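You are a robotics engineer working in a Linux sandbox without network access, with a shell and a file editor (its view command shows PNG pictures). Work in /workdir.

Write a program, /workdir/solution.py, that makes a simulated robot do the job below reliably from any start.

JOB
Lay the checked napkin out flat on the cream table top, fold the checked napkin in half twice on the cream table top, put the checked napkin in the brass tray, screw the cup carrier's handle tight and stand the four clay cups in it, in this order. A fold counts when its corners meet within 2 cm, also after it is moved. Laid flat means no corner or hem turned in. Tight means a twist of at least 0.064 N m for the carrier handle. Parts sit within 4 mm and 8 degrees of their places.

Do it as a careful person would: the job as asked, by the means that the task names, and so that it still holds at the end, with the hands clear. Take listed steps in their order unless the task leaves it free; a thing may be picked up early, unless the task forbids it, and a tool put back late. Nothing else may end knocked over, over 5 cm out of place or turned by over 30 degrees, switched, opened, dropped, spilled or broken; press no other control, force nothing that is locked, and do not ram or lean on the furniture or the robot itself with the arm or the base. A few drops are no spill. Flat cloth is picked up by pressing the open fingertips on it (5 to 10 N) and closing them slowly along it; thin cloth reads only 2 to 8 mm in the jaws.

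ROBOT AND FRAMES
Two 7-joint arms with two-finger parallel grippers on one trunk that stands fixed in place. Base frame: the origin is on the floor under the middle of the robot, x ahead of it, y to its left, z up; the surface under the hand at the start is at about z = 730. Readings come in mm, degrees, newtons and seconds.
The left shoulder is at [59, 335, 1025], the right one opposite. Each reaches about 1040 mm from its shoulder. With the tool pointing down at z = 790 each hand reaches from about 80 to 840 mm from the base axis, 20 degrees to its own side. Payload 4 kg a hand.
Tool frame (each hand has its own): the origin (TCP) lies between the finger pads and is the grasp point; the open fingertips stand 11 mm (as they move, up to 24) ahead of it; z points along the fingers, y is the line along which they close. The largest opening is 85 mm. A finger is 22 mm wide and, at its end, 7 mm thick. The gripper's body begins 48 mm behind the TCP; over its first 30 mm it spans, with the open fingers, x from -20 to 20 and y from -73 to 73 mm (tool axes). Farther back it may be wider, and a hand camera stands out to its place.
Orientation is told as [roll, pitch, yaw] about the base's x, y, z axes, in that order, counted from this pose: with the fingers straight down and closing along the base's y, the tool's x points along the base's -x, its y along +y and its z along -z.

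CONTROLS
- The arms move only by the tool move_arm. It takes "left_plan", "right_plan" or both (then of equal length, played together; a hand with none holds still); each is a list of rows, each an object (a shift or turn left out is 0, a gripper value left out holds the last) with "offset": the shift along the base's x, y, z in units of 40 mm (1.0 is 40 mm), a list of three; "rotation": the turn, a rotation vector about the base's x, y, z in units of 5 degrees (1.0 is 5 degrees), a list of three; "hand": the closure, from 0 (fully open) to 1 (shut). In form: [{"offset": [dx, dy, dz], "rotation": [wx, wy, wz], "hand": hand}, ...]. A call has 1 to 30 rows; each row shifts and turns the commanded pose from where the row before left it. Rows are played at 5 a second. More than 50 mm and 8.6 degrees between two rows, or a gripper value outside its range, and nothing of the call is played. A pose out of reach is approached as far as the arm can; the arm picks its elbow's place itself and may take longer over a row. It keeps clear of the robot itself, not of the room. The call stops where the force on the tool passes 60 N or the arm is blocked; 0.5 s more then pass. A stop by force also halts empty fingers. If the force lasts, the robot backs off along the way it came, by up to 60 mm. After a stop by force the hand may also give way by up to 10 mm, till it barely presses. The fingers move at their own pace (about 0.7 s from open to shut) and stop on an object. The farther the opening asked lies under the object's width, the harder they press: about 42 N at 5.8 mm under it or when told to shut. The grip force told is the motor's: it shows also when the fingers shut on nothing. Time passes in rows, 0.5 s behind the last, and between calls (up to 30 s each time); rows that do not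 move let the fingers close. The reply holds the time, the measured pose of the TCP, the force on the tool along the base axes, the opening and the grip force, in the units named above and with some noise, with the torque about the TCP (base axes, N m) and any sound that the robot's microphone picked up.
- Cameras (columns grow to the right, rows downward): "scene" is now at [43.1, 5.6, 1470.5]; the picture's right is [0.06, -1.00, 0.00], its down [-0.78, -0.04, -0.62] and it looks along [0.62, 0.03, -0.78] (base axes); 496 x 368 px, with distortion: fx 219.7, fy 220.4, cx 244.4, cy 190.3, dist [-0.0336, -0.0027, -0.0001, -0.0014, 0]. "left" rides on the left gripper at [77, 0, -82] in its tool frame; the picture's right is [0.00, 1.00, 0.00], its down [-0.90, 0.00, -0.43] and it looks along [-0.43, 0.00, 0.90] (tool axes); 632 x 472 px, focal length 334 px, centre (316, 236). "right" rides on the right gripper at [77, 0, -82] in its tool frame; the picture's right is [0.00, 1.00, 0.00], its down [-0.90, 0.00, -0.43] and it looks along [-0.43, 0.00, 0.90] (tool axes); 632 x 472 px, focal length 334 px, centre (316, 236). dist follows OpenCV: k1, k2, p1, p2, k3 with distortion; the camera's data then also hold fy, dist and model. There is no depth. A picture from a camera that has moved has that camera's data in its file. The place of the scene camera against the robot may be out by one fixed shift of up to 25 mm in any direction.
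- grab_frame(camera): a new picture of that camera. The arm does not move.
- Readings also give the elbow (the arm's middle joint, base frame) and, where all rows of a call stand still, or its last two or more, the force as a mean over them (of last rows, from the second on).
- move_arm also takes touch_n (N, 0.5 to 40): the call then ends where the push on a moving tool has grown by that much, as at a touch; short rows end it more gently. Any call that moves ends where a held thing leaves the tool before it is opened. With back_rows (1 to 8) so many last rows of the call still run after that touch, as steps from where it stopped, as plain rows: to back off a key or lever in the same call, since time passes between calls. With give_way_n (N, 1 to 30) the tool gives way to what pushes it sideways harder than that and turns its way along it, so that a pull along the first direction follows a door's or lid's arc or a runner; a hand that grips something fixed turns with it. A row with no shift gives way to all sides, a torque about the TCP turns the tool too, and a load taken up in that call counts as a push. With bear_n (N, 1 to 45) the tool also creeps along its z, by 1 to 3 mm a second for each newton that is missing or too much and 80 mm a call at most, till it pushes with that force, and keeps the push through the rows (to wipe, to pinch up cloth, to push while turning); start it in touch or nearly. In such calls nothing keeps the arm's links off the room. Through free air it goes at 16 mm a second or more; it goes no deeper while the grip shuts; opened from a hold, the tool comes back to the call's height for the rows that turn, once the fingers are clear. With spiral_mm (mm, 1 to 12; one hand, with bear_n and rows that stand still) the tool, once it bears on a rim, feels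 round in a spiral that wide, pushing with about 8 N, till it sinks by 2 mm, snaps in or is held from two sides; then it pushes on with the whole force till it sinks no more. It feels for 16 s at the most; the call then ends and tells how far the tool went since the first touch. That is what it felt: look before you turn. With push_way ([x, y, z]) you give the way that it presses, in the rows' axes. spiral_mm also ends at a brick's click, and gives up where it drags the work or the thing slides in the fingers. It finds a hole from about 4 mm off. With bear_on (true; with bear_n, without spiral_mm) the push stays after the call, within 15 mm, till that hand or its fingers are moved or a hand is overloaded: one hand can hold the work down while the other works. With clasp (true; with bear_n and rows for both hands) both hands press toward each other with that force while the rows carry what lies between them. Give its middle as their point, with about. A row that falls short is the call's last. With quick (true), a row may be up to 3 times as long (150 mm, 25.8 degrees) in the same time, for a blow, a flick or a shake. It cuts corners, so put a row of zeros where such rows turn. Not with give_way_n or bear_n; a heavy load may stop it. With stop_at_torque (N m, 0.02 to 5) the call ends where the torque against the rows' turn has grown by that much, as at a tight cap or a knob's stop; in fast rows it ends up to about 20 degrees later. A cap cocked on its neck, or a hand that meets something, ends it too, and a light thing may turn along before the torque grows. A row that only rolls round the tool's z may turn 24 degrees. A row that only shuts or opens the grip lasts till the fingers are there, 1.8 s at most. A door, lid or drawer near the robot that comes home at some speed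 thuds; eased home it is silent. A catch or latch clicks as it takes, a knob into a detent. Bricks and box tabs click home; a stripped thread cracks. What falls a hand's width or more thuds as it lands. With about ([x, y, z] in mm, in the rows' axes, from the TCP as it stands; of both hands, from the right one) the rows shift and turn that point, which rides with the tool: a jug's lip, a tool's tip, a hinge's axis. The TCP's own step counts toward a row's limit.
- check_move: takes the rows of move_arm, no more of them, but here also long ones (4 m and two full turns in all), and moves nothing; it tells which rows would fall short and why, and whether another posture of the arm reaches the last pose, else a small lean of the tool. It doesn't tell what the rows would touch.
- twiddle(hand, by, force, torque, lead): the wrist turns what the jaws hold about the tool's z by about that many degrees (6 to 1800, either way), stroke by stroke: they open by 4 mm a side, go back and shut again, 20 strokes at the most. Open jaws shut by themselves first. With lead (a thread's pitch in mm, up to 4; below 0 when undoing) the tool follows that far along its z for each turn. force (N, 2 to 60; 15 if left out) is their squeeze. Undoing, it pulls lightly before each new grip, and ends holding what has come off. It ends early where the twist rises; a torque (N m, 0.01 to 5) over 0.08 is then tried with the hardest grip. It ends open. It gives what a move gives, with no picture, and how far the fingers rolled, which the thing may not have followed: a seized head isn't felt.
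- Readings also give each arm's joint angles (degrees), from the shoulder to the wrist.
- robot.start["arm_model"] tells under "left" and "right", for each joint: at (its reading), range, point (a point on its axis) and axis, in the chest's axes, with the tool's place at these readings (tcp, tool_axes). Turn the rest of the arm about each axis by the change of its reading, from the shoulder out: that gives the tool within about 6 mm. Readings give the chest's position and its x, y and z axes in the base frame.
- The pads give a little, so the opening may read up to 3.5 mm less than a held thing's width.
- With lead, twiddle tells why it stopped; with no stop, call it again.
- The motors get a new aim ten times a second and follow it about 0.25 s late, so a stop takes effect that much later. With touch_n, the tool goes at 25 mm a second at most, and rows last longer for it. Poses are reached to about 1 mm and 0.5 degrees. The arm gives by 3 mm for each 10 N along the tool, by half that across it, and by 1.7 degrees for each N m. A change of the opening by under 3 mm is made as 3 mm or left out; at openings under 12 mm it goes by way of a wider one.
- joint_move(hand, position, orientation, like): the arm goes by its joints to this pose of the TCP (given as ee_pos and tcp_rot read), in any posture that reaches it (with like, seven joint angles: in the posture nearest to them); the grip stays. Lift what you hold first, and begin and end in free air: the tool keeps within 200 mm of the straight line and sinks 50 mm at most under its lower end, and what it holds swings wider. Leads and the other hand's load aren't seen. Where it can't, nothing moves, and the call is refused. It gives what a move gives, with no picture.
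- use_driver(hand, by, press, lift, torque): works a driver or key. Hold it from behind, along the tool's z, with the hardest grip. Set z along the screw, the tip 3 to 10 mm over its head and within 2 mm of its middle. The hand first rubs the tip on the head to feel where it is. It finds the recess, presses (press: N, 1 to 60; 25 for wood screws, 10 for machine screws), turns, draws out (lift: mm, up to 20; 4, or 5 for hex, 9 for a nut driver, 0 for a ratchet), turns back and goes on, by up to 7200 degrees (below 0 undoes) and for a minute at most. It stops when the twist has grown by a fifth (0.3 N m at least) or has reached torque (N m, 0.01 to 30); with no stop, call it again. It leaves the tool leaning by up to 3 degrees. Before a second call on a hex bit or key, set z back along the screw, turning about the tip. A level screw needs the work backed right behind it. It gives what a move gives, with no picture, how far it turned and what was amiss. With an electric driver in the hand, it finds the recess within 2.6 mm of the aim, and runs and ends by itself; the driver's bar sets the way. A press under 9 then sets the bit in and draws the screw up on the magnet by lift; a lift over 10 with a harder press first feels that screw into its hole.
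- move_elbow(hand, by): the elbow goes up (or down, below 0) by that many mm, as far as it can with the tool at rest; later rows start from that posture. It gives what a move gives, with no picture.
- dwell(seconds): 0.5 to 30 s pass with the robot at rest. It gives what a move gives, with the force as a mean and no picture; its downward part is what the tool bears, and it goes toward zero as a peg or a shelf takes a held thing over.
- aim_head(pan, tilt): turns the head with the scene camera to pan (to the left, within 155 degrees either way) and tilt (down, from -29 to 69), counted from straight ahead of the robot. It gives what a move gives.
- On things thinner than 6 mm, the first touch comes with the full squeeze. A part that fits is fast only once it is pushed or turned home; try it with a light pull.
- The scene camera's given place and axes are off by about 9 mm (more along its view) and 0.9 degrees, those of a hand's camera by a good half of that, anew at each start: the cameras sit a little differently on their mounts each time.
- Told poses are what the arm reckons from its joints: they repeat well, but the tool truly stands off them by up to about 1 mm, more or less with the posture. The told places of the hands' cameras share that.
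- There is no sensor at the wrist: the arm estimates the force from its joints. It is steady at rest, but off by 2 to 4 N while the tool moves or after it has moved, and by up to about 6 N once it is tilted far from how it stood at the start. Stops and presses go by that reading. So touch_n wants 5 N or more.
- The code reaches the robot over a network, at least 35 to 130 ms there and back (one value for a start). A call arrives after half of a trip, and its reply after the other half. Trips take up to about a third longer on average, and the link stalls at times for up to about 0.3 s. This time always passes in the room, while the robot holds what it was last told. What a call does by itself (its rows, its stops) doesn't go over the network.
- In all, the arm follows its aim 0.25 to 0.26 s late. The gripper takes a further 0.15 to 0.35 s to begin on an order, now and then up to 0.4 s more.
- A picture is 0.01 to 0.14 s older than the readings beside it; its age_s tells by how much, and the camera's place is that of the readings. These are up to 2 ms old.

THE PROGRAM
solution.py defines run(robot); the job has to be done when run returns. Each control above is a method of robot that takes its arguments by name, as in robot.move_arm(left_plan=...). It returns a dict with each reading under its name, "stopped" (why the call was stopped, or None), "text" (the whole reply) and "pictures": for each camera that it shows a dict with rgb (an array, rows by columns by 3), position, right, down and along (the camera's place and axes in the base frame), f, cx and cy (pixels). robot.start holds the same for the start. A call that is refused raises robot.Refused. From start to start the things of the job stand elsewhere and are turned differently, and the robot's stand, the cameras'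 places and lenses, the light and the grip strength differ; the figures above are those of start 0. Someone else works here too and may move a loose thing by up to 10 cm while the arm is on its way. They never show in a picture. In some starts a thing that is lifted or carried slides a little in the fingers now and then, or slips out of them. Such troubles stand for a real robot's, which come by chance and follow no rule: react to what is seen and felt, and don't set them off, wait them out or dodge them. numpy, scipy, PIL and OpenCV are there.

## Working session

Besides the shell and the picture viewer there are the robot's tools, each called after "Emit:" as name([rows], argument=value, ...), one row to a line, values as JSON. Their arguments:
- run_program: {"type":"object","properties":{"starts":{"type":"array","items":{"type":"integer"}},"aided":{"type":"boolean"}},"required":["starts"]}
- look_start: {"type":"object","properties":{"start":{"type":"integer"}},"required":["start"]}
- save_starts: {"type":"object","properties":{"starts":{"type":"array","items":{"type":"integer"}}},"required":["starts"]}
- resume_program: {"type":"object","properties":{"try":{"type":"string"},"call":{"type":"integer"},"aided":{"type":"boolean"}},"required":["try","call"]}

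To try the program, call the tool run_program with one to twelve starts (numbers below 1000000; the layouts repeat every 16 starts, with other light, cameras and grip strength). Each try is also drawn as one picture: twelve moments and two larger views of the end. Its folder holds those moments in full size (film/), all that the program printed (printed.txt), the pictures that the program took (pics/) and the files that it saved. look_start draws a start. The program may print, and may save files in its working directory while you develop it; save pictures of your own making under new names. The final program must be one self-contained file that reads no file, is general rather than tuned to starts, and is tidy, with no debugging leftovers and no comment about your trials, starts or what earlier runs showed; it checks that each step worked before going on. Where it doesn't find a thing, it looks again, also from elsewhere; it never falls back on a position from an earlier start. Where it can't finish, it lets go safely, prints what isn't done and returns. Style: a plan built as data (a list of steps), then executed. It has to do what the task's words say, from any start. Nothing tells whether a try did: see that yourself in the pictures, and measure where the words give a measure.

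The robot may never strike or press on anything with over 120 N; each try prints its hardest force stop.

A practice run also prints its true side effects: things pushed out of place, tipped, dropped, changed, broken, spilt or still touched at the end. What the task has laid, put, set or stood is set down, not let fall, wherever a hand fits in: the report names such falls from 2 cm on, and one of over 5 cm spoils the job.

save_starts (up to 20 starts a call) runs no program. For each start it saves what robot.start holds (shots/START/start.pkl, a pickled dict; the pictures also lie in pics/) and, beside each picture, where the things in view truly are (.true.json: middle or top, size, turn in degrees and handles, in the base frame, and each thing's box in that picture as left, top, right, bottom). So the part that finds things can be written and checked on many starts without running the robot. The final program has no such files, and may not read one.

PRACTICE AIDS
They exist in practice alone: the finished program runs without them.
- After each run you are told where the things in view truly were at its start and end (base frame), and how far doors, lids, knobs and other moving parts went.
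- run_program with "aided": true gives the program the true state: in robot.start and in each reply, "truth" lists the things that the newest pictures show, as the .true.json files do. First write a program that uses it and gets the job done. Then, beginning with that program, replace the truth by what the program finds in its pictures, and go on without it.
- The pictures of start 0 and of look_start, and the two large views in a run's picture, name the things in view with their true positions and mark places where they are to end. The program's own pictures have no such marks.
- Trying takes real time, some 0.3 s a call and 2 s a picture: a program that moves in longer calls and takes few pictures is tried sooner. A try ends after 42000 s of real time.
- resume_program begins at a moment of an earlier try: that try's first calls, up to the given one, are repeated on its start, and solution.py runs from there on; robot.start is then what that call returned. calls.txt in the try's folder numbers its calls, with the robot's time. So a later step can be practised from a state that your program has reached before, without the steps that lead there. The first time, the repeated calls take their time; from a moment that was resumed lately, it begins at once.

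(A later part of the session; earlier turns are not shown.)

```bash
cd /workdir; wc -l src/*.py; cat solution.py
```

```text
  289 src/carrier.py
  154 src/cell.py
  275 src/cloth.py
   76 src/dev.py
   39 src/dev2.py
   33 src/devcar.py
   35 src/devjob.py
   44 src/devrun.py
   17 src/exp.py
   15 src/exp2.py
    8 src/exp3.py
   25 src/exp4.py
  433 src/find.py
   81 src/job.py
  251 src/motion.py
  113 src/sight.py
 1888 total
import sys; sys.path.insert(0,'/workdir/src')
from exp4 import *
def run(robot):
    c=start(robot,'041_start16/states/056.pkl'); k=see_strip(c)
    hold,poses=strip_pinch(c,28,14); gather(c,'f14',k,(RIGHT,LEFT)); finish2(c,hold)
```

```bash
cd /workdir; cat src/cloth.py
```

```text
from cell import *

# --- The napkin ---
CORNER_DEPTH, CORNER_OPENING, HEM_SPAN, BUNDLE_SPAN = 17.0, 30.0, 295.0, 330.0
PINCH_FORCE, SMOOTH_FORCE, FIRM_GRIP = 7.0, 4.0, 24.0
LEAST_CLOTH, MOST_CLOTH = 0.5, 16.0
AWAY, TOWARD = 1, -1
# Ways to lay a hem: where it ends (x from the table's middle), and the path as (mm before the end, height, speed).
HEM_LAYS = {AWAY: (35, [(380, 350, 240), (380, 170, 200), (120, 60, 200), (0, 5, 140)]),
            TOWARD: (-277, [(430, 350, 240), (430, 325, 100), (260, 250, 200), (60, 60, 200), (0, 4, 120)])}


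@dataclass(frozen=True)
class Hold:
    """Two hands on one cloth: how far apart they are, and their yaws counted from the line right to left."""
    span: float
    yaws: tuple

    def poses(self, middle, line=90.0, width=None):
        return {side: reachable(side, Pose(middle + sign * self.span / 2 * heading(line), line + yaw, width=width))
                for side, sign, yaw in zip((LEFT, RIGHT), (1, -1), self.yaws)}

    def path(self, end, lead, points, line=90.0):
        return [Leg(self.poses(end - back * lead + height * UP, line), speed) for back, height, speed in points]


def lane(cell):
    """The y of the napkin's middle at which it keeps clear of what stands on the left."""
    limits = [cell.table[1] - 115, cell.handle[1] - 255, cell.carrier[0][1] - 310] + [cup[1] - 230 for cup in cell.cups]
    return max(min(limits), cell.table[1] - 220)


def see_napkin(cell, near=None, height=490):
    """Finds the napkin, at first looking from that high over the point or over the napkin's lane."""
    def whole(look):
        napkin = find_napkin(look, cell.table, near[2] + 2)
        return napkin if napkin and napkin.whole else None

    near = at_height([cell.table[0] - 100, lane(cell)], TABLE_Z) if near is None else near
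    cell.napkin = cell.search("the napkin", whole, RIGHT, near, height, {LEFT: cell.resting(LEFT)})
    cell.note_standing(cell.last_look)
    return cell.napkin


def pinch(cell, poses, height=3.0, way=None):
    """Pinches the napkin with these hands, if it still lies where it was seen last. With a way,
    each hand first checks by its own camera where the stripes across that way are."""
    def over(mm):
        return {side: pose.but(tip=at_height(pose.tip, TABLE_Z + mm)) for side, pose in poses.items()}

    rig, before = cell.rig, cell.last_look
    cell.travel({side: reachable(side, pose) for side, pose in over(60).items()})
    for side, inward in ((RIGHT, 1),) if way is None else ((RIGHT, 1), (LEFT, -1)):
        look, pose = cell.look(side), over(1)[side]
        if has_moved("red", before, look, pose.tip):
            raise Trouble("the napkin has been moved")
        if way is not None:
            spot = pose.tip + 8 * inward * np.cross(UP, way)
            shift = wrap(to_stripe(look, spot, way) - to_stripe(before, spot, way), STRIPE_PERIOD)
            poses = {**poses, side: pose.shifted(np.clip(shift, -4, 4) * way)}
    rig.reach(Leg(over(height), speed=140))
    rig.call("move_arm", bear_n=PINCH_FORCE, **{f"{side}_plan": [{}] * 4 for side in poses})
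    rig.call("move_arm", **{f"{side}_plan": [{"hand": 1.0}] for side in poses})
    firm_up(rig)
    if not holds(rig):
        raise Trouble("the napkin is not in both hands")


def firm_up(rig):
    """Jaws that stopped on the cloth before it gave way hold it weakly, so they ease off and shut again."""
    for _ in range(3):
        weak = [side for side in (LEFT, RIGHT) if has_cloth(rig, side) and rig.reading[f"{side}_grasp_force"] < FIRM_GRIP]
        if weak:
            rig.call("move_arm", **{f"{side}_plan": [{"hand": closure(rig.width(side) + 3.5)}, {"hand": 1.0}] for side in weak})


def has_cloth(rig, side):
    return LEAST_CLOTH < rig.width(side) < MOST_CLOTH


def holds(rig):
    return has_cloth(rig, LEFT) and has_cloth(rig, RIGHT)


def corner_grips(cell, side, corner, turn):
    """The poses to pinch the corner if the hand is to turn by that much afterwards, each after its worth."""
    grips = []
    for flip, slant, lean in product((0, 180), (0, 25, -25), (0, 12, -12, 24, -24)):
        yaw = azimuth(corner.inward) + flip + slant
        with suppress(Trouble):
            pose = reachable(side, Pose(corner.tip + CORNER_DEPTH * corner.inward, yaw, lean * heading(yaw), CORNER_OPENING),
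                             heading(yaw))
            roll = (yaw - arm_azimuth(side, pose)) % 360
            room = min(cell.clearance(pose, CORNER_OPENING), 12)
            if room > 2 and 15 < roll < 345 and 30 < roll + turn < 330:
                grips.append(((room - 12) / 6 - abs(slant) / 100 - abs(lean) / 100 - abs(roll + turn - 180) / 600, pose))
    return grips


def choose_corners(cell, napkin, last_lead, shunned):
    """The poses to pinch the two corners that look most like the ends of a hem, and the way to lay that hem."""
    choices = []
    crosswise = napkin.spread > 0.85 and lies_crosswise(cell.last_look, napkin.quadrangle())
    for left, right in permutations(napkin.corners(), 2):
        turn = wrap(90 - azimuth(left.tip - right.tip))
        outward = (left.tip + right.tip) / 2 - napkin.middle
        lead = AWAY if outward @ np.cross(left.tip - right.tip, UP) > 0 else TOWARD
        worth = pair_score(left, right) + (0.7 * (lead != last_lead) if napkin.spread < 0.85
                                           else 0.5 * (lead == AWAY) + 2 * (crosswise == (abs(turn) > 45)))
        worth -= 0.7 * sum(apart(corner.tip, spot) < 40 for corner in (left, right) for spot in shunned) ** 2
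        if apart(left.tip, right.tip) > 170 and abs(turn) < 100:
            choices.append((worth, left, right, lead, turn))
    best, chosen = -np.inf, None
    for worth, left, right, lead, turn in sorted(choices, key=lambda choice: -choice[0]):
        if worth < best:
            break
        for first, second in product(corner_grips(cell, LEFT, left, turn), corner_grips(cell, RIGHT, right, turn)):
            poses = {LEFT: first[1], RIGHT: second[1]}
            if worth + first[0] + second[0] > best and hands_apart(poses) > 30:
                best, chosen = worth + first[0] + second[0], (poses, lead)
    if not chosen:
        raise Trouble("no two corners of the napkin can be taken")
    return chosen


def lay_hem(cell, poses, lead):
    """Lifts the pinched corners, draws the cloth taut between them and lays it down behind them."""
    rig = cell.rig
    between = poses[LEFT].tip - poses[RIGHT].tip
    hold = Hold(np.linalg.norm(between) - 15, tuple(poses[side].yaw - azimuth(between) for side in (LEFT, RIGHT)))
    x, points = HEM_LAYS[lead]
    end = at_height([cell.table[0] + x, lane(cell)], TABLE_Z)
    lifted = at_height([cell.table[0] - 170, lane(cell)], TABLE_Z + 340)
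    middle = poses[RIGHT].tip + between / 2
    rig.reach(Leg(hold.poses(middle + [-20, -25, 150], azimuth(between)), speed=200), Leg(hold.poses(lifted)))
    if hold.span < HEM_SPAN - 15:
        wide = replace(hold, span=BUNDLE_SPAN if cell.napkin.spread < 0.3 else HEM_SPAN)
        taut = rig.move(Leg(wide.poses(lifted), speed=18), touch_n=5)
        hold = replace(hold, span=apart(rig.pose(LEFT).tip, rig.pose(RIGHT).tip) - 8) if taut else wide
    elif hold.span < HEM_SPAN + 15:
        hold = replace(hold, span=HEM_SPAN)
    if not holds(rig):
        raise Trouble("the napkin has slipped out of a hand")
    rig.reach(*hold.path(end, lead * heading(0), points))
    rig.call("move_arm", bear_n=SMOOTH_FORCE, **{
        f"{side}_plan": [{}, {}, {"offset": [0, sign * 7 / 40, 0], "hand": closure(CORNER_OPENING)}, {}, {}]
        for side, sign in ((LEFT, 1), (RIGHT, -1))})
    rig.reach(Leg({side: rig.pose(side).shifted(50 * UP) for side in (LEFT, RIGHT)}))


def is_flat(napkin):
    return (napkin.spread > 0.935 and side_lengths(napkin.quadrangle()).min() > NAPKIN_SIDE - 17
            and napkin.blunt().max() < 9)


def put_down(cell, side):
    """Lets go with the other hand, and lays out what hangs from this one."""
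    rig, other = cell.rig, RIGHT if side == LEFT else LEFT
    if rig.pose(side).tip[2] > TABLE_Z + 40:
        spot = at_height([cell.table[0], lane(cell) + (100 if side == LEFT else -60)], TABLE_Z + 10)
        rig.move(Leg({other: rig.pose(other).but(width=30)}, rows=4))
        rig.move(Leg({other: cell.resting(other), side: reachable(side, Pose(spot + [-250, 0, 250], 180))}),
                 Leg({side: reachable(side, Pose(spot, 180))}, speed=180))


def drop_hold(cell):
    """Lets go of the napkin, low over the table."""
    for side in (LEFT, RIGHT):
        if has_cloth(cell.rig, side):
            put_down(cell, side)
    cell.rig.move(Leg({side: cell.rig.pose(side).but(width=32) for side in (LEFT, RIGHT)}, rows=4))


def lay_flat(cell, lays=8):
    """Lays one hem after the other till the napkin is flat, and shuns the spots where that did not help."""
    lead, shunned = TOWARD, []
    napkin = see_napkin(cell)
    for _ in range(lays):
        if is_flat(napkin) and not lies_crosswise(cell.last_look, napkin.quadrangle()):
            return
        poses, way = choose_corners(cell, napkin, lead, shunned)
        try:
            pinch(cell, poses)
            lay_hem(cell, poses, way)
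            lead, shunned = way, [cell.rig.pose(side).tip for side in poses]
        except Trouble as trouble:
            print(f"Taking the napkin again: {trouble}.")
            shunned += [pose.tip for side, pose in poses.items() if not has_cloth(cell.rig, side)]
            drop_hold(cell)
        before, napkin = napkin, see_napkin(cell)
        shunned = shunned if napkin.spread < before.spread + 0.1 else []
    if not is_flat(napkin):
        raise Trouble("the napkin does not lie flat")


def drape(cell, hold, end, lead, line, hang, drag, nudge):
    """Lifts the pinched line of the cloth till both sides hang, and lays it at the end with them trailing."""
    rig = cell.rig
    left, right = rig.pose(LEFT).tip, rig.pose(RIGHT).tip
    rig.reach(Leg(hold.poses(at_height((left + right) / 2, TABLE_Z + 160), azimuth(left - right)), speed=200))
    if not holds(rig):
        raise Trouble("the napkin has slipped out of a hand")
    points = [(hang + drag, hang + 30, 240), (hang + drag, hang, 100), (0.75 * hang, 0.72 * hang, 200), (45, 30, 200), (0, 7, 110)]
    rig.reach(*hold.path(end, lead, points, line), Leg(hold.poses(end + 7 * UP, line, 22), rows=2),
              Leg(hold.poses(end + 7 * UP, line), rows=2), *hold.path(end, lead, [(-nudge, 8, 50), (-nudge - 3, 60, 240)], line))


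def pinch_across(cell, left, right, yaws, opening, lean=0.0):
    """Pinches the napkin at two points, with the jaws closing across the line between them.
    With a lean, the finger nearer to the robot comes down last."""
    hold, line = Hold(apart(left, right), yaws), azimuth(left - right)
    poses = hold.poses((left + right) / 2, line, opening)
    if lean:
        pinch(cell, {side: reachable(side, pose.but(lean=lean * heading(line + 90)), heading(line))
                     for side, pose in poses.items()}, 6)
    else:
        pinch(cell, poses, way=heading(line - 90))
    return hold


def is_folded(napkin, folds):
    """Whether the outline is that of the napkin after so many folds."""
    sides = side_lengths(napkin.box())[:2] - np.array([2 / folds, 1]) * NAPKIN_SIDE / 2
    return np.abs(sides).max() < 20 and napkin.spread > 0.85 / 2 ** folds


def check_fold(cell, folds, near, height):
    if not is_folded(see_napkin(cell, near, height), folds):
        raise Trouble("its edges do not meet")
    cell.folds = folds


def fold_first(cell):
    """Lifts the middle line, turns it to point ahead and lays the doubled napkin toward the left."""
    left, right = (cloth_middle(cell.last_look, cell.napkin.quadrangle(), inset) for inset in (17, -17))
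    across = unit(left - right)
    hold = pinch_across(cell, left + 8 * across, right - 8 * across, (180, 180), 32)
    end = at_height([cell.table[0] - 123, lane(cell) + 105], TABLE_Z)
    drape(cell, hold, end, heading(90), 0, 165, 70, 18)
    check_fold(cell, 1, end - [0, 83, 0], 490)


def fold_second(cell):
    """Lifts the strip's middle and lays it down away from the robot."""
    left, right = (cloth_middle(cell.last_look, cell.napkin.quadrangle(), inset) for inset in (17, -17))
    across = unit(left - right)
    hold = pinch_across(cell, left + 5 * across, right - 5 * across, (180, 0), 28)
    end = at_height([cell.table[0] - 60, lane(cell) + 70], TABLE_Z)
    drape(cell, hold, end, heading(0), 90, 165, 70, 18)
    check_fold(cell, 2, end - [83, 0, 0], 340)


def fetch_tray(cell):
    """Draws the tray up to where both hands reach over it."""
    slide_tray(cell, cell.tray[0], lambda tray: (at_height([630, lane(cell) - 165], TABLE_Z), 0.0))


def put_in_tray(cell):
    """Carries the folded napkin by its crease."""
    _, right, left, _ = see_napkin(cell, cell.napkin.middle, 340).quadrangle()
    across = unit(left - right)
    inside = 4 * np.cross(UP, across)
    hold = pinch_across(cell, left - 13 * across + inside, right + 15 * across + inside, (180, 0), 30, 16)
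    middle, yaw = cell.tray
    drape(cell, hold, middle + 70 * heading(yaw) + TRAY_FLOOR * UP, heading(yaw), yaw + 90, 160, 70, 10)
    check_fold(cell, 2, middle + TRAY_FLOOR * UP, 340)
    cell.folded_away = True


def napkin_needs(cell):
    """The action that the napkin calls for as it lies now."""
    if cell.folds and is_folded(see_napkin(cell), cell.folds):
        return fold_second if cell.folds == 1 else fetch_tray
    cell.folds = 0
    return park_tray
```

```bash
cd /workdir; cat src/job.py src/cell.py src/exp4.py src/devjob.py src/devrun.py
```

```text
from carrier import *
from cloth import *

# --- The job ---


def let_go(cell):
    """Sets down what is still held, opens the hands and lifts them off the table."""
    rig = cell.rig
    if cell.table is None:
        return
    for side in (LEFT, RIGHT):
        with suppress(Trouble):
            if has_cloth(rig, side) and not cell.folded_away:
                put_down(cell, side)
            pose = rig.pose(side)
            if rig.reading[f"{side}_grasp_force"] > 3 and rig.width(side) > MOST_CLOTH:
                rig.move(Leg({side: pose.but(tip=at_height(pose.tip, TABLE_Z))}, speed=25), touch_n=5)
    with suppress(Trouble):
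        free = {side: rig.pose(side).but(width=min(max(rig.width(side) + 12, 28), OPEN)) for side in (LEFT, RIGHT)}
        rig.move(Leg(free), Leg(free, rows=3), Leg({side: reachable(side, pose.but(
            tip=at_height(pose.tip, max(pose.tip[2], CLEAR_Z + 50)))) for side, pose in free.items()}))
    for side in (LEFT, RIGHT):
        if abs(rig.reading[f"{side}_joint angles"][2]) > 50 or rig.reading[f"{side}_joint angles"][5] < 0:
            with suppress(Trouble):
                rig.swing(side, cell.resting(side))


def clear_hands(cell):
    cell.travel({side: cell.resting(side) for side in (LEFT, RIGHT)})


@dataclass(frozen=True)
class Step:
    """The action raises Trouble unless it finds its aim reached. After that, `resume` tells
    with which action to go on; without one, the same action is tried again."""
    aim: str
    action: callable
    tries: int = 4
    resume: callable = None


PLAN = [
    Step("find how the hand cameras sit", calibrate),
    Step("find the table and the things on it", survey),
    Step("make room for the napkin", park_tray),
    Step("lay the napkin out flat", lay_flat, 3),
    Step("fold the napkin in half", fold_first, 4, napkin_needs),
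    Step("fold the napkin in half again", fold_second, 4, napkin_needs),
    Step("draw the tray up", fetch_tray),
    Step("put the napkin in the tray", put_in_tray, 4, napkin_needs),
    Step("slide the tray back to its place", return_tray),
    Step("make room round the carrier", draw_carrier),
    Step("stand the handle on the carrier's stud", set_handle, 6),
    Step("screw the handle tight", tighten, 4, lambda cell: set_handle),
    Step("stand the four cups in the carrier", stand_cups, 10),
    Step("take the hands clear", clear_hands),
]


def execute(cell, plan):
    actions = [step.action for step in plan]
    failures, index, resume = [0] * len(plan), 0, None
    while index < len(plan):
        try:
            index, resume = actions.index(resume(cell)) if resume else index, None
            plan[index].action(cell)
            index += 1
        except (Trouble, ValueError, cv2.error) as trouble:
            print(f"Could not {plan[index].aim}: {trouble}.")
            let_go(cell)
            failures[index] += 1
            resume = plan[index].resume
            if failures[index] == plan[index].tries:
                print("Not done: " + "; ".join(step.aim for step in plan[index:-1]) + ".")
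                return
    print("The job is done.")


def run(robot):
    execute(Cell(Rig(robot)), PLAN)
from find import *

# --- The table and what stands on it ---
CLEAR_Z = 915.0                             # fingertips this high pass over everything
WALL_ROOM = 150.0                           # this far from the wall at the table's left edge, a hand turns freely
BACK_ZONE = np.array([95.0, -10.0])         # a leaflet leans back behind this point (from the table's middle)
BACK_SLOPE = 54.0
GLANCES = np.array([[0, 0, 0], [-60, 50, 30], [40, -70, 50], [-40, -110, 20], [30, 120, 40]], float)


def column(foot, radius, height):
    """Points on an upright cylinder."""
    return (foot + radius * circle(24) + np.linspace(0, height, 9)[:, None, None] * UP).reshape(-1, 3)


def rim(middle, yaw, side, height):
    """Points on the upper edges and the lower corners of a square thing."""
    corners = rectangle(at_height(middle, TABLE_Z + height), yaw, side, side)
    return np.vstack([np.linspace(corners, np.roll(corners, 1, axis=0), 25).reshape(-1, 3), corners - height * UP])


class Cell:
    """What is known of the table, and the ways to find out more and to move over it."""

    def __init__(self, rig):
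        self.rig = rig
        self.mounts, self.tints = {}, {}
        self.table = self.tray = self.tray_home = self.carrier = self.handle = self.napkin = None
        self.cups = []
        self.folds, self.folded_away = 0, False
        self.last_look = None

    def at(self, x, y, height=0.0):
        """A point counted from the table's middle."""
        return self.table + [x, y, height]

    def wall(self):
        return self.table[1] + TABLE_HALF[1]

    def look(self, side):
        picture = self.rig.call("grab_frame", camera=side)["pictures"][side]
        self.last_look = Look(picture, self.mounts[side], self.rig.pose(side), self.rig.width(side), self.tints.get(side))
        self.tints[side] = self.last_look.table_tint
        return self.last_look

    def search(self, what, finder, side, target, height, others=None):
        """Looks down on the target, then from elsewhere, till the finder finds its thing."""
        for glance in GLANCES:
            spot = at_height(target + glance, target[2])
            spot[1] = min(spot[1], self.wall() - 105) if side == LEFT else spot[1]
            self.travel({side: looking(side, spot, height + glance[2]), **(others or {})})
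            found = finder(self.look(side))
            if found is not None:
                return found
        raise Trouble(f"{what} cannot be found")

    def resting(self, side):
        """Where a hand waits, out of the other's way and view."""
        return reachable(side, Pose(self.at(-170, 260 if side == LEFT else -300, 290), 180, width=OPEN))

    def travel(self, goals, over=CLEAR_Z):
        """Takes the hands to their goals, crossing the table no lower than `over` and away from the wall."""
        def raised(poses, limit=np.inf):
            tips = {side: np.clip(pose.tip, [-np.inf, -np.inf, over], [np.inf, limit, np.inf]) for side, pose in poses.items()}
            return Leg({side: pose if (tips[side] == pose.tip).all() else reachable(side, pose.but(tip=tips[side]))
                        for side, pose in poses.items()}, rows=0)

        now = {side: self.rig.pose(side) for side in goals}
        turning = LEFT in goals and abs(wrap(goals[LEFT].yaw - now[LEFT].yaw)) > 15
        limit = self.wall() - WALL_ROOM if turning else np.inf
        self.rig.reach(raised(now), raised(now, limit), raised(goals, limit), raised(goals), Leg(goals))

    def things(self, but=None):
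        """The points of each thing that stands about, but for the one at `but`."""
        upright = [(cup, CUP_RADIUS, CUP_HEIGHT) for cup in self.cups] + [(self.handle, HANDLE_RADIUS, HANDLE_HEIGHT)]
        return [rim(*self.carrier, 2 * CARRIER_HALF, CARRIER_TOP), rim(*self.tray, TRAY_SIDE, TRAY_RIM)] + [
            column(*thing) for thing in upright if thing[0] is not None and (but is None or apart(thing[0], but) > 20)]

    def clearance(self, pose, width, but=None):
        """How near the hand comes to the wall, the leaflet, the things and, behind its fingers, the table."""
        blocks = hand_corners(pose, width) - self.table
        x, y, z = blocks.reshape(-1, 3).T
        slope = np.radians(BACK_SLOPE)
        leaflet = np.maximum(BACK_ZONE[1] - y, z * np.cos(slope) - (x - BACK_ZONE[0]) * np.sin(slope))
        return min(hand_distance(pose, width, np.vstack(self.things(but))), leaflet.min(),
                   TABLE_HALF[1] - y.max(), blocks[2:, :, 2].min())

    def note_standing(self, look):
        """Takes over what the look shows of the carrier, its handle and the cups; True if all are known."""
        self.carrier = find_carrier(look, self.table) or self.carrier
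        handle = find_handle(look, self.table)
        self.handle = self.handle if handle is None else handle
        self.note_cups(look, find_cups(look, self.table))
        return True if self.carrier and self.handle is not None and len(self.cups) == 4 else None

    def note_cups(self, look, cups):
        """Keeps the cups known before, unless the look shows that they are gone."""
        self.cups = (cups + [old for old in self.cups if all(apart(old, cup) > 45 for cup in cups)
                             and not shows_table(look, old + CUP_HEIGHT * UP, CUP_RADIUS - 8)])[:4]


def calibrate(cell):
    """Finds how the hand cameras sit on their mounts."""
    rig = cell.rig
    for side in (LEFT, RIGHT):
        mount = find_mount(rig.robot.start["pictures"][side], rig.pose(side))
        cell.mounts[side] = np.zeros(6) if mount is None else mount


def survey(cell):
    """Finds the table and the things that stand on it."""
    right, left = np.array([470.0, -280.0, TABLE_Z]), np.array([560.0, 300.0, TABLE_Z])
    for side, target in ((LEFT, left), (RIGHT, right)):
        if cell.rig.swing(side, looking(side, target, 470)):
            raise Trouble(f"the {side} arm was stopped on its way to look")
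    cell.table = cell.search("the table", find_table, RIGHT, right, 470)
    cell.search("the carrier with its handle and cups", cell.note_standing, LEFT, cell.at(-60, 270), 500,
                {RIGHT: looking(RIGHT, cell.at(-70, -250), 470)})


def slide_tray(cell, near, goal):
    """Takes the tray, which is near that point, by its near rim and slides it to the goal (middle and yaw)."""
    def grip(place, height, width=None):
        middle, yaw = place
        return {RIGHT: reachable(RIGHT, Pose(at_height(middle - (TRAY_SIDE / 2 - 1.5) * heading(yaw), TABLE_Z + height),
                                             yaw + 90, width=width), heading(yaw))}

    rig = cell.rig
    cell.tray = cell.search("the tray", lambda look: find_tray(look, cell.table), RIGHT, near, 470)
    before, (place, yaw) = cell.last_look, goal(cell.tray)
    if apart(cell.tray[0], place) < 12 and abs(cell.tray[1] - yaw) < 4:
        return
    cell.travel(grip(cell.tray, 70, 36))
    if has_moved("brass", before, cell.look(RIGHT), grip(cell.tray, TRAY_RIM)[RIGHT].tip):
        raise Trouble("the tray has been moved")
    rig.reach(Leg(grip(cell.tray, 10), speed=150), Leg(grip(cell.tray, 10, SHUT)))
    if not 1 < rig.width(RIGHT) < 8:
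        raise Trouble("the tray's rim is not in the jaws")
    rig.reach(Leg(grip((place, yaw), 10), speed=160), Leg(grip((place, yaw), 10)), Leg(grip((place, yaw), 10, 30)),
              Leg(grip((place, yaw), 70)))
    cell.tray = (place, yaw)


def park_tray(cell):
    """Makes room for the napkin."""
    def back_corner(tray):
        cell.tray_home = cell.tray_home or tray
        return cell.at(184, -345), 0.0

    slide_tray(cell, cell.tray[0] if cell.tray else cell.at(-70, -250), back_corner)


def return_tray(cell):
    slide_tray(cell, cell.tray[0], lambda tray: cell.tray_home)
from devjob import *
def gather(c,tag,k0,cams=(RIGHT,)):
    d=c.rig
    for s in cams: d.pic(s)
    k=d.corners(); m=(k-k0)[:,0]; f=sorted(range(4),key=lambda i:-k0[i,0]); a,b=[sorted(p,key=lambda i:k0[i,2]) for p in(f[:2],f[2:])]
    log(f'  [{d.n}] rt{time.time()-d.t0:.0f}',tag,*d.grips[-3:],f"top {m[b[1]]-m[a[1]]:.0f} bottom {m[b[0]]-m[a[0]]:.0f}"); d.grips=[]; return k
def strip_pinch(c,op=28,force=7,inl=12,inr=12,dx=0,lean=0,first=None,sides=(LEFT,RIGHT),order=False):
    d=c.rig; q=c.napkin.quadrangle(); left,right=(cloth_middle(c.strip_look,q,i) for i in(17,-17)); across=unit(left-right); ahead=np.cross(across,UP)
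    left,right=left+(17-inl)*across+dx*ahead,right-(17-inr)*across+dx*ahead
    hold,line=Hold(apart(left,right),(180,0)),azimuth(left-right); poses=hold.poses((left+right)/2,line,op)
    poses[RIGHT]=poses[RIGHT].but(lean=lean*across); poses={s:poses[s] for s in sides}
    over=lambda mm:{s:p.but(tip=at_height(p.tip,730+mm+11*np.sin(np.radians(np.linalg.norm(p.lean))))) for s,p in poses.items()}
    c.travel(over(25),over=750); d.reach(Leg(over(3),speed=140))
    d.call('move_arm',bear_n=force,**{f'{s}_plan':[{}]*4 for s in poses})
    rows=([{'hand':closure(w)} for w in first] if first else [])+[{'hand':1.}]
    if order:
        for s in poses: d.call('move_arm',**{f'{s}_plan':rows})
    else: d.call('move_arm',**{f'{s}_plan':rows for s in poses})
    firm_up(d); return hold,poses
def undo(c,poses,op):
    d=c.rig; d.call('move_arm',bear_n=5,**{f'{s}_plan':[{},{'hand':closure(op)},{}] for s in poses}); d.move(Leg({s:p.but(tip=at_height(p.tip,755)) for s,p in poses.items()}))
def see_strip(c):
    c.strip_look=c.look(RIGHT); c.napkin=find_napkin(c.strip_look,c.table,732); return c.rig.corners()
def finish2(c,hold):
    end = at_height([c.table[0] - 60, lane(c) + 70], TABLE_Z); drape(c, hold, end, heading(0), 90, 165, 70, 18); cloth.see_napkin(c,end-[83,0,0],340)
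"""Runs the plan with logging (aided)."""
from devcar import *
import job
def nap_after(n,c,*a,**k):
    d=c.rig; t=d.truth.get('checked napkin',[None])[0]; save(c)
    o=f"[{d.n}] nap {n.spread:.2f} s{r0(side_lengths(n.quadrangle()))} b{r0(n.blunt())}"
    if t:
        k=np.array(t['own_corners']); D=lambda i,j:round(np.linalg.norm(k[i]-k[j])); g=sorted(D(i,j) for i,j in combinations(range(4),2))
        if g[-1]<70: o+=f" | GAP {g[-1]} {[[i]+r0(k[i]-[*k.mean(0)[:2],730]) for i in np.argsort(k[:,2]).tolist()]}"
        elif g[1]<40:
            f=sorted(range(4),key=lambda i:-k[i,0]); up=lambda p:sorted(p,key=lambda i:k[i,2]); a,b=up(f[:2]),up(f[2:])
            o+=f" | top-bot far{a}{r0(k[a[1]]-k[a[0]])} near{b}{r0(k[b[1]]-k[b[0]])} len {D(a[0],b[0])}/{D(a[1],b[1])}"
        elif t['lies_open']>.9: o+=f" | {t['lies_open']} diag {D(0,2)}/{D(1,3)} {r0(k-c.table)}"
        else: o+=f" | {t['lies_open']}"
    log(o)
import devrun
devrun.NAP=nap_after
def logged(f):
    def g(c):
        f(c); save(c); log(f"[{c.rig.n}] t={c.rig.reading['time_s']:.0f} rt={time.time()-c.rig.t0:.0f} done {f.__name__}") if f.__name__ in LOUD else None
    return g
LOUD={'survey','lay_flat','fold_second','put_in_tray','set_handle','tighten','stand_cups'}
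def go(c,first='calibrate',last='clear_hands',skip=()):
    names=[s.action.__name__ for s in job.PLAN]
    plan=[replace(s,tries=1 if s.action.__name__=='lay_flat' else min(s.tries,2) if 'fold' in s.aim else s.tries) for s in job.PLAN[:names.index(last)+1] if s.action.__name__ not in skip]
    job.lay_flat.__defaults__=(6,)
    W={s.action:logged(s.action) for s in plan}; begun=[False]
    def gate(f):
        def g(c):
            begun[0]|=f.__name__==first
            if begun[0]: W[f](c)
        return g
    G={f:gate(f) for f in W}
    job.execute(c,[replace(s,action=G[s.action],resume=s.resume and (lambda c,r=s.resume:G[r(c)])) for s in plan])
    log('elbow room',round(c.wall()-c.rig.maxelbow))
"""Development wrapper: runs steps with logging; keeps the cell's state for resumed tries."""
import sys, traceback, copy, glob
from dev2 import *
import find, cell as cellmod, cloth
from cloth import *
def r0(a): return np.round(np.array(a,float)).astype(int).tolist()
def log(*a): print(*[str(x).replace(', ',',') for x in a],flush=True)
def wrapf(mod,name,after=None,before=None):
    f=getattr(mod,name)
    def g(*a,**k):
        if before: before(*a,**k)
        try: r=f(*a,**k)
        except Trouble:
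            if after and getattr(after,'always',0): after(None,*a,**k)
            raise
        if after: after(r,*a,**k)
        return r
    setattr(mod,name,g)
def save(c):
    st={k:v for k,v in c.__dict__.items() if k not in('rig',)}
    pickle.dump({k:v for k,v in st.items() if k not in('last_look','napkin')},open('state.pkl','wb')); pickle.dump((c.mounts,c.rig.truth),open('mounts.pkl','wb'))
    os.makedirs('states',exist_ok=True); pickle.dump({k:v for k,v in st.items() if k not in('last_look','napkin')},open(f'states/{c.rig.n:03d}.pkl','wb'))
def nap_after(n,c,*a,**k):
    d=c.rig; t=d.truth.get('checked napkin',[None])[0]; save(c)
    log(f"[{d.n}] t={d.reading['time_s']:.0f} rt={time.time()-d.t0:.0f} nap {n.spread:.2f} sides{r0(side_lengths(n.quadrangle()))} blunt{r0(n.blunt())}",
        f"box{r0(side_lengths(n.box())[:2])}",t and f"| {t['lies_open']} {r0(np.array(t['own_corners'])-c.table)} gaps{sorted(r0([np.linalg.norm(np.subtract(a,b)) for a,b in combinations(t['own_corners'],2)]))}")
def pinch_after(r,c,poses,*a,**k):
    d=c.rig; log('   pinch',*[f"{s[0]}{r0(p.tip[:2]-c.table[:2])} y{p.yaw%360:.0f} l{np.linalg.norm(p.lean):.0f} " for s,p in poses.items()],*d.grips[-4:]); d.grips=[]
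pinch_after.always=1
NAP=nap_after
wrapf(cloth,'see_napkin',lambda *a,**k:NAP(*a,**k)); wrapf(cloth,'pinch',pinch_after)
def lay_after(r,c,poses,lead): log('   laid',lead,round(apart(c.rig.pose(LEFT).tip,c.rig.pose(RIGHT).tip)-14),f'rt{time.time()-c.rig.t0:.0f}')
wrapf(cloth,'lay_hem',lay_after)
def start(robot,state=None):
    c=Cell(DevRig(robot))
    if state: c.__dict__.update(pickle.load(open('/workdir/runs/'+state,'rb')))
    return c
def steps(c,*fs):
    for f in fs:
        try: f(c)
        except Trouble as e: log('TROUBLE in',f.__name__,e); return False
        except Exception: traceback.print_exc(file=sys.stdout); return False
        save(c); log(f"[{c.rig.n}] t={c.rig.reading['time_s']:.0f} rt={time.time()-c.rig.t0:.0f} done {f.__name__}")
    return True
```

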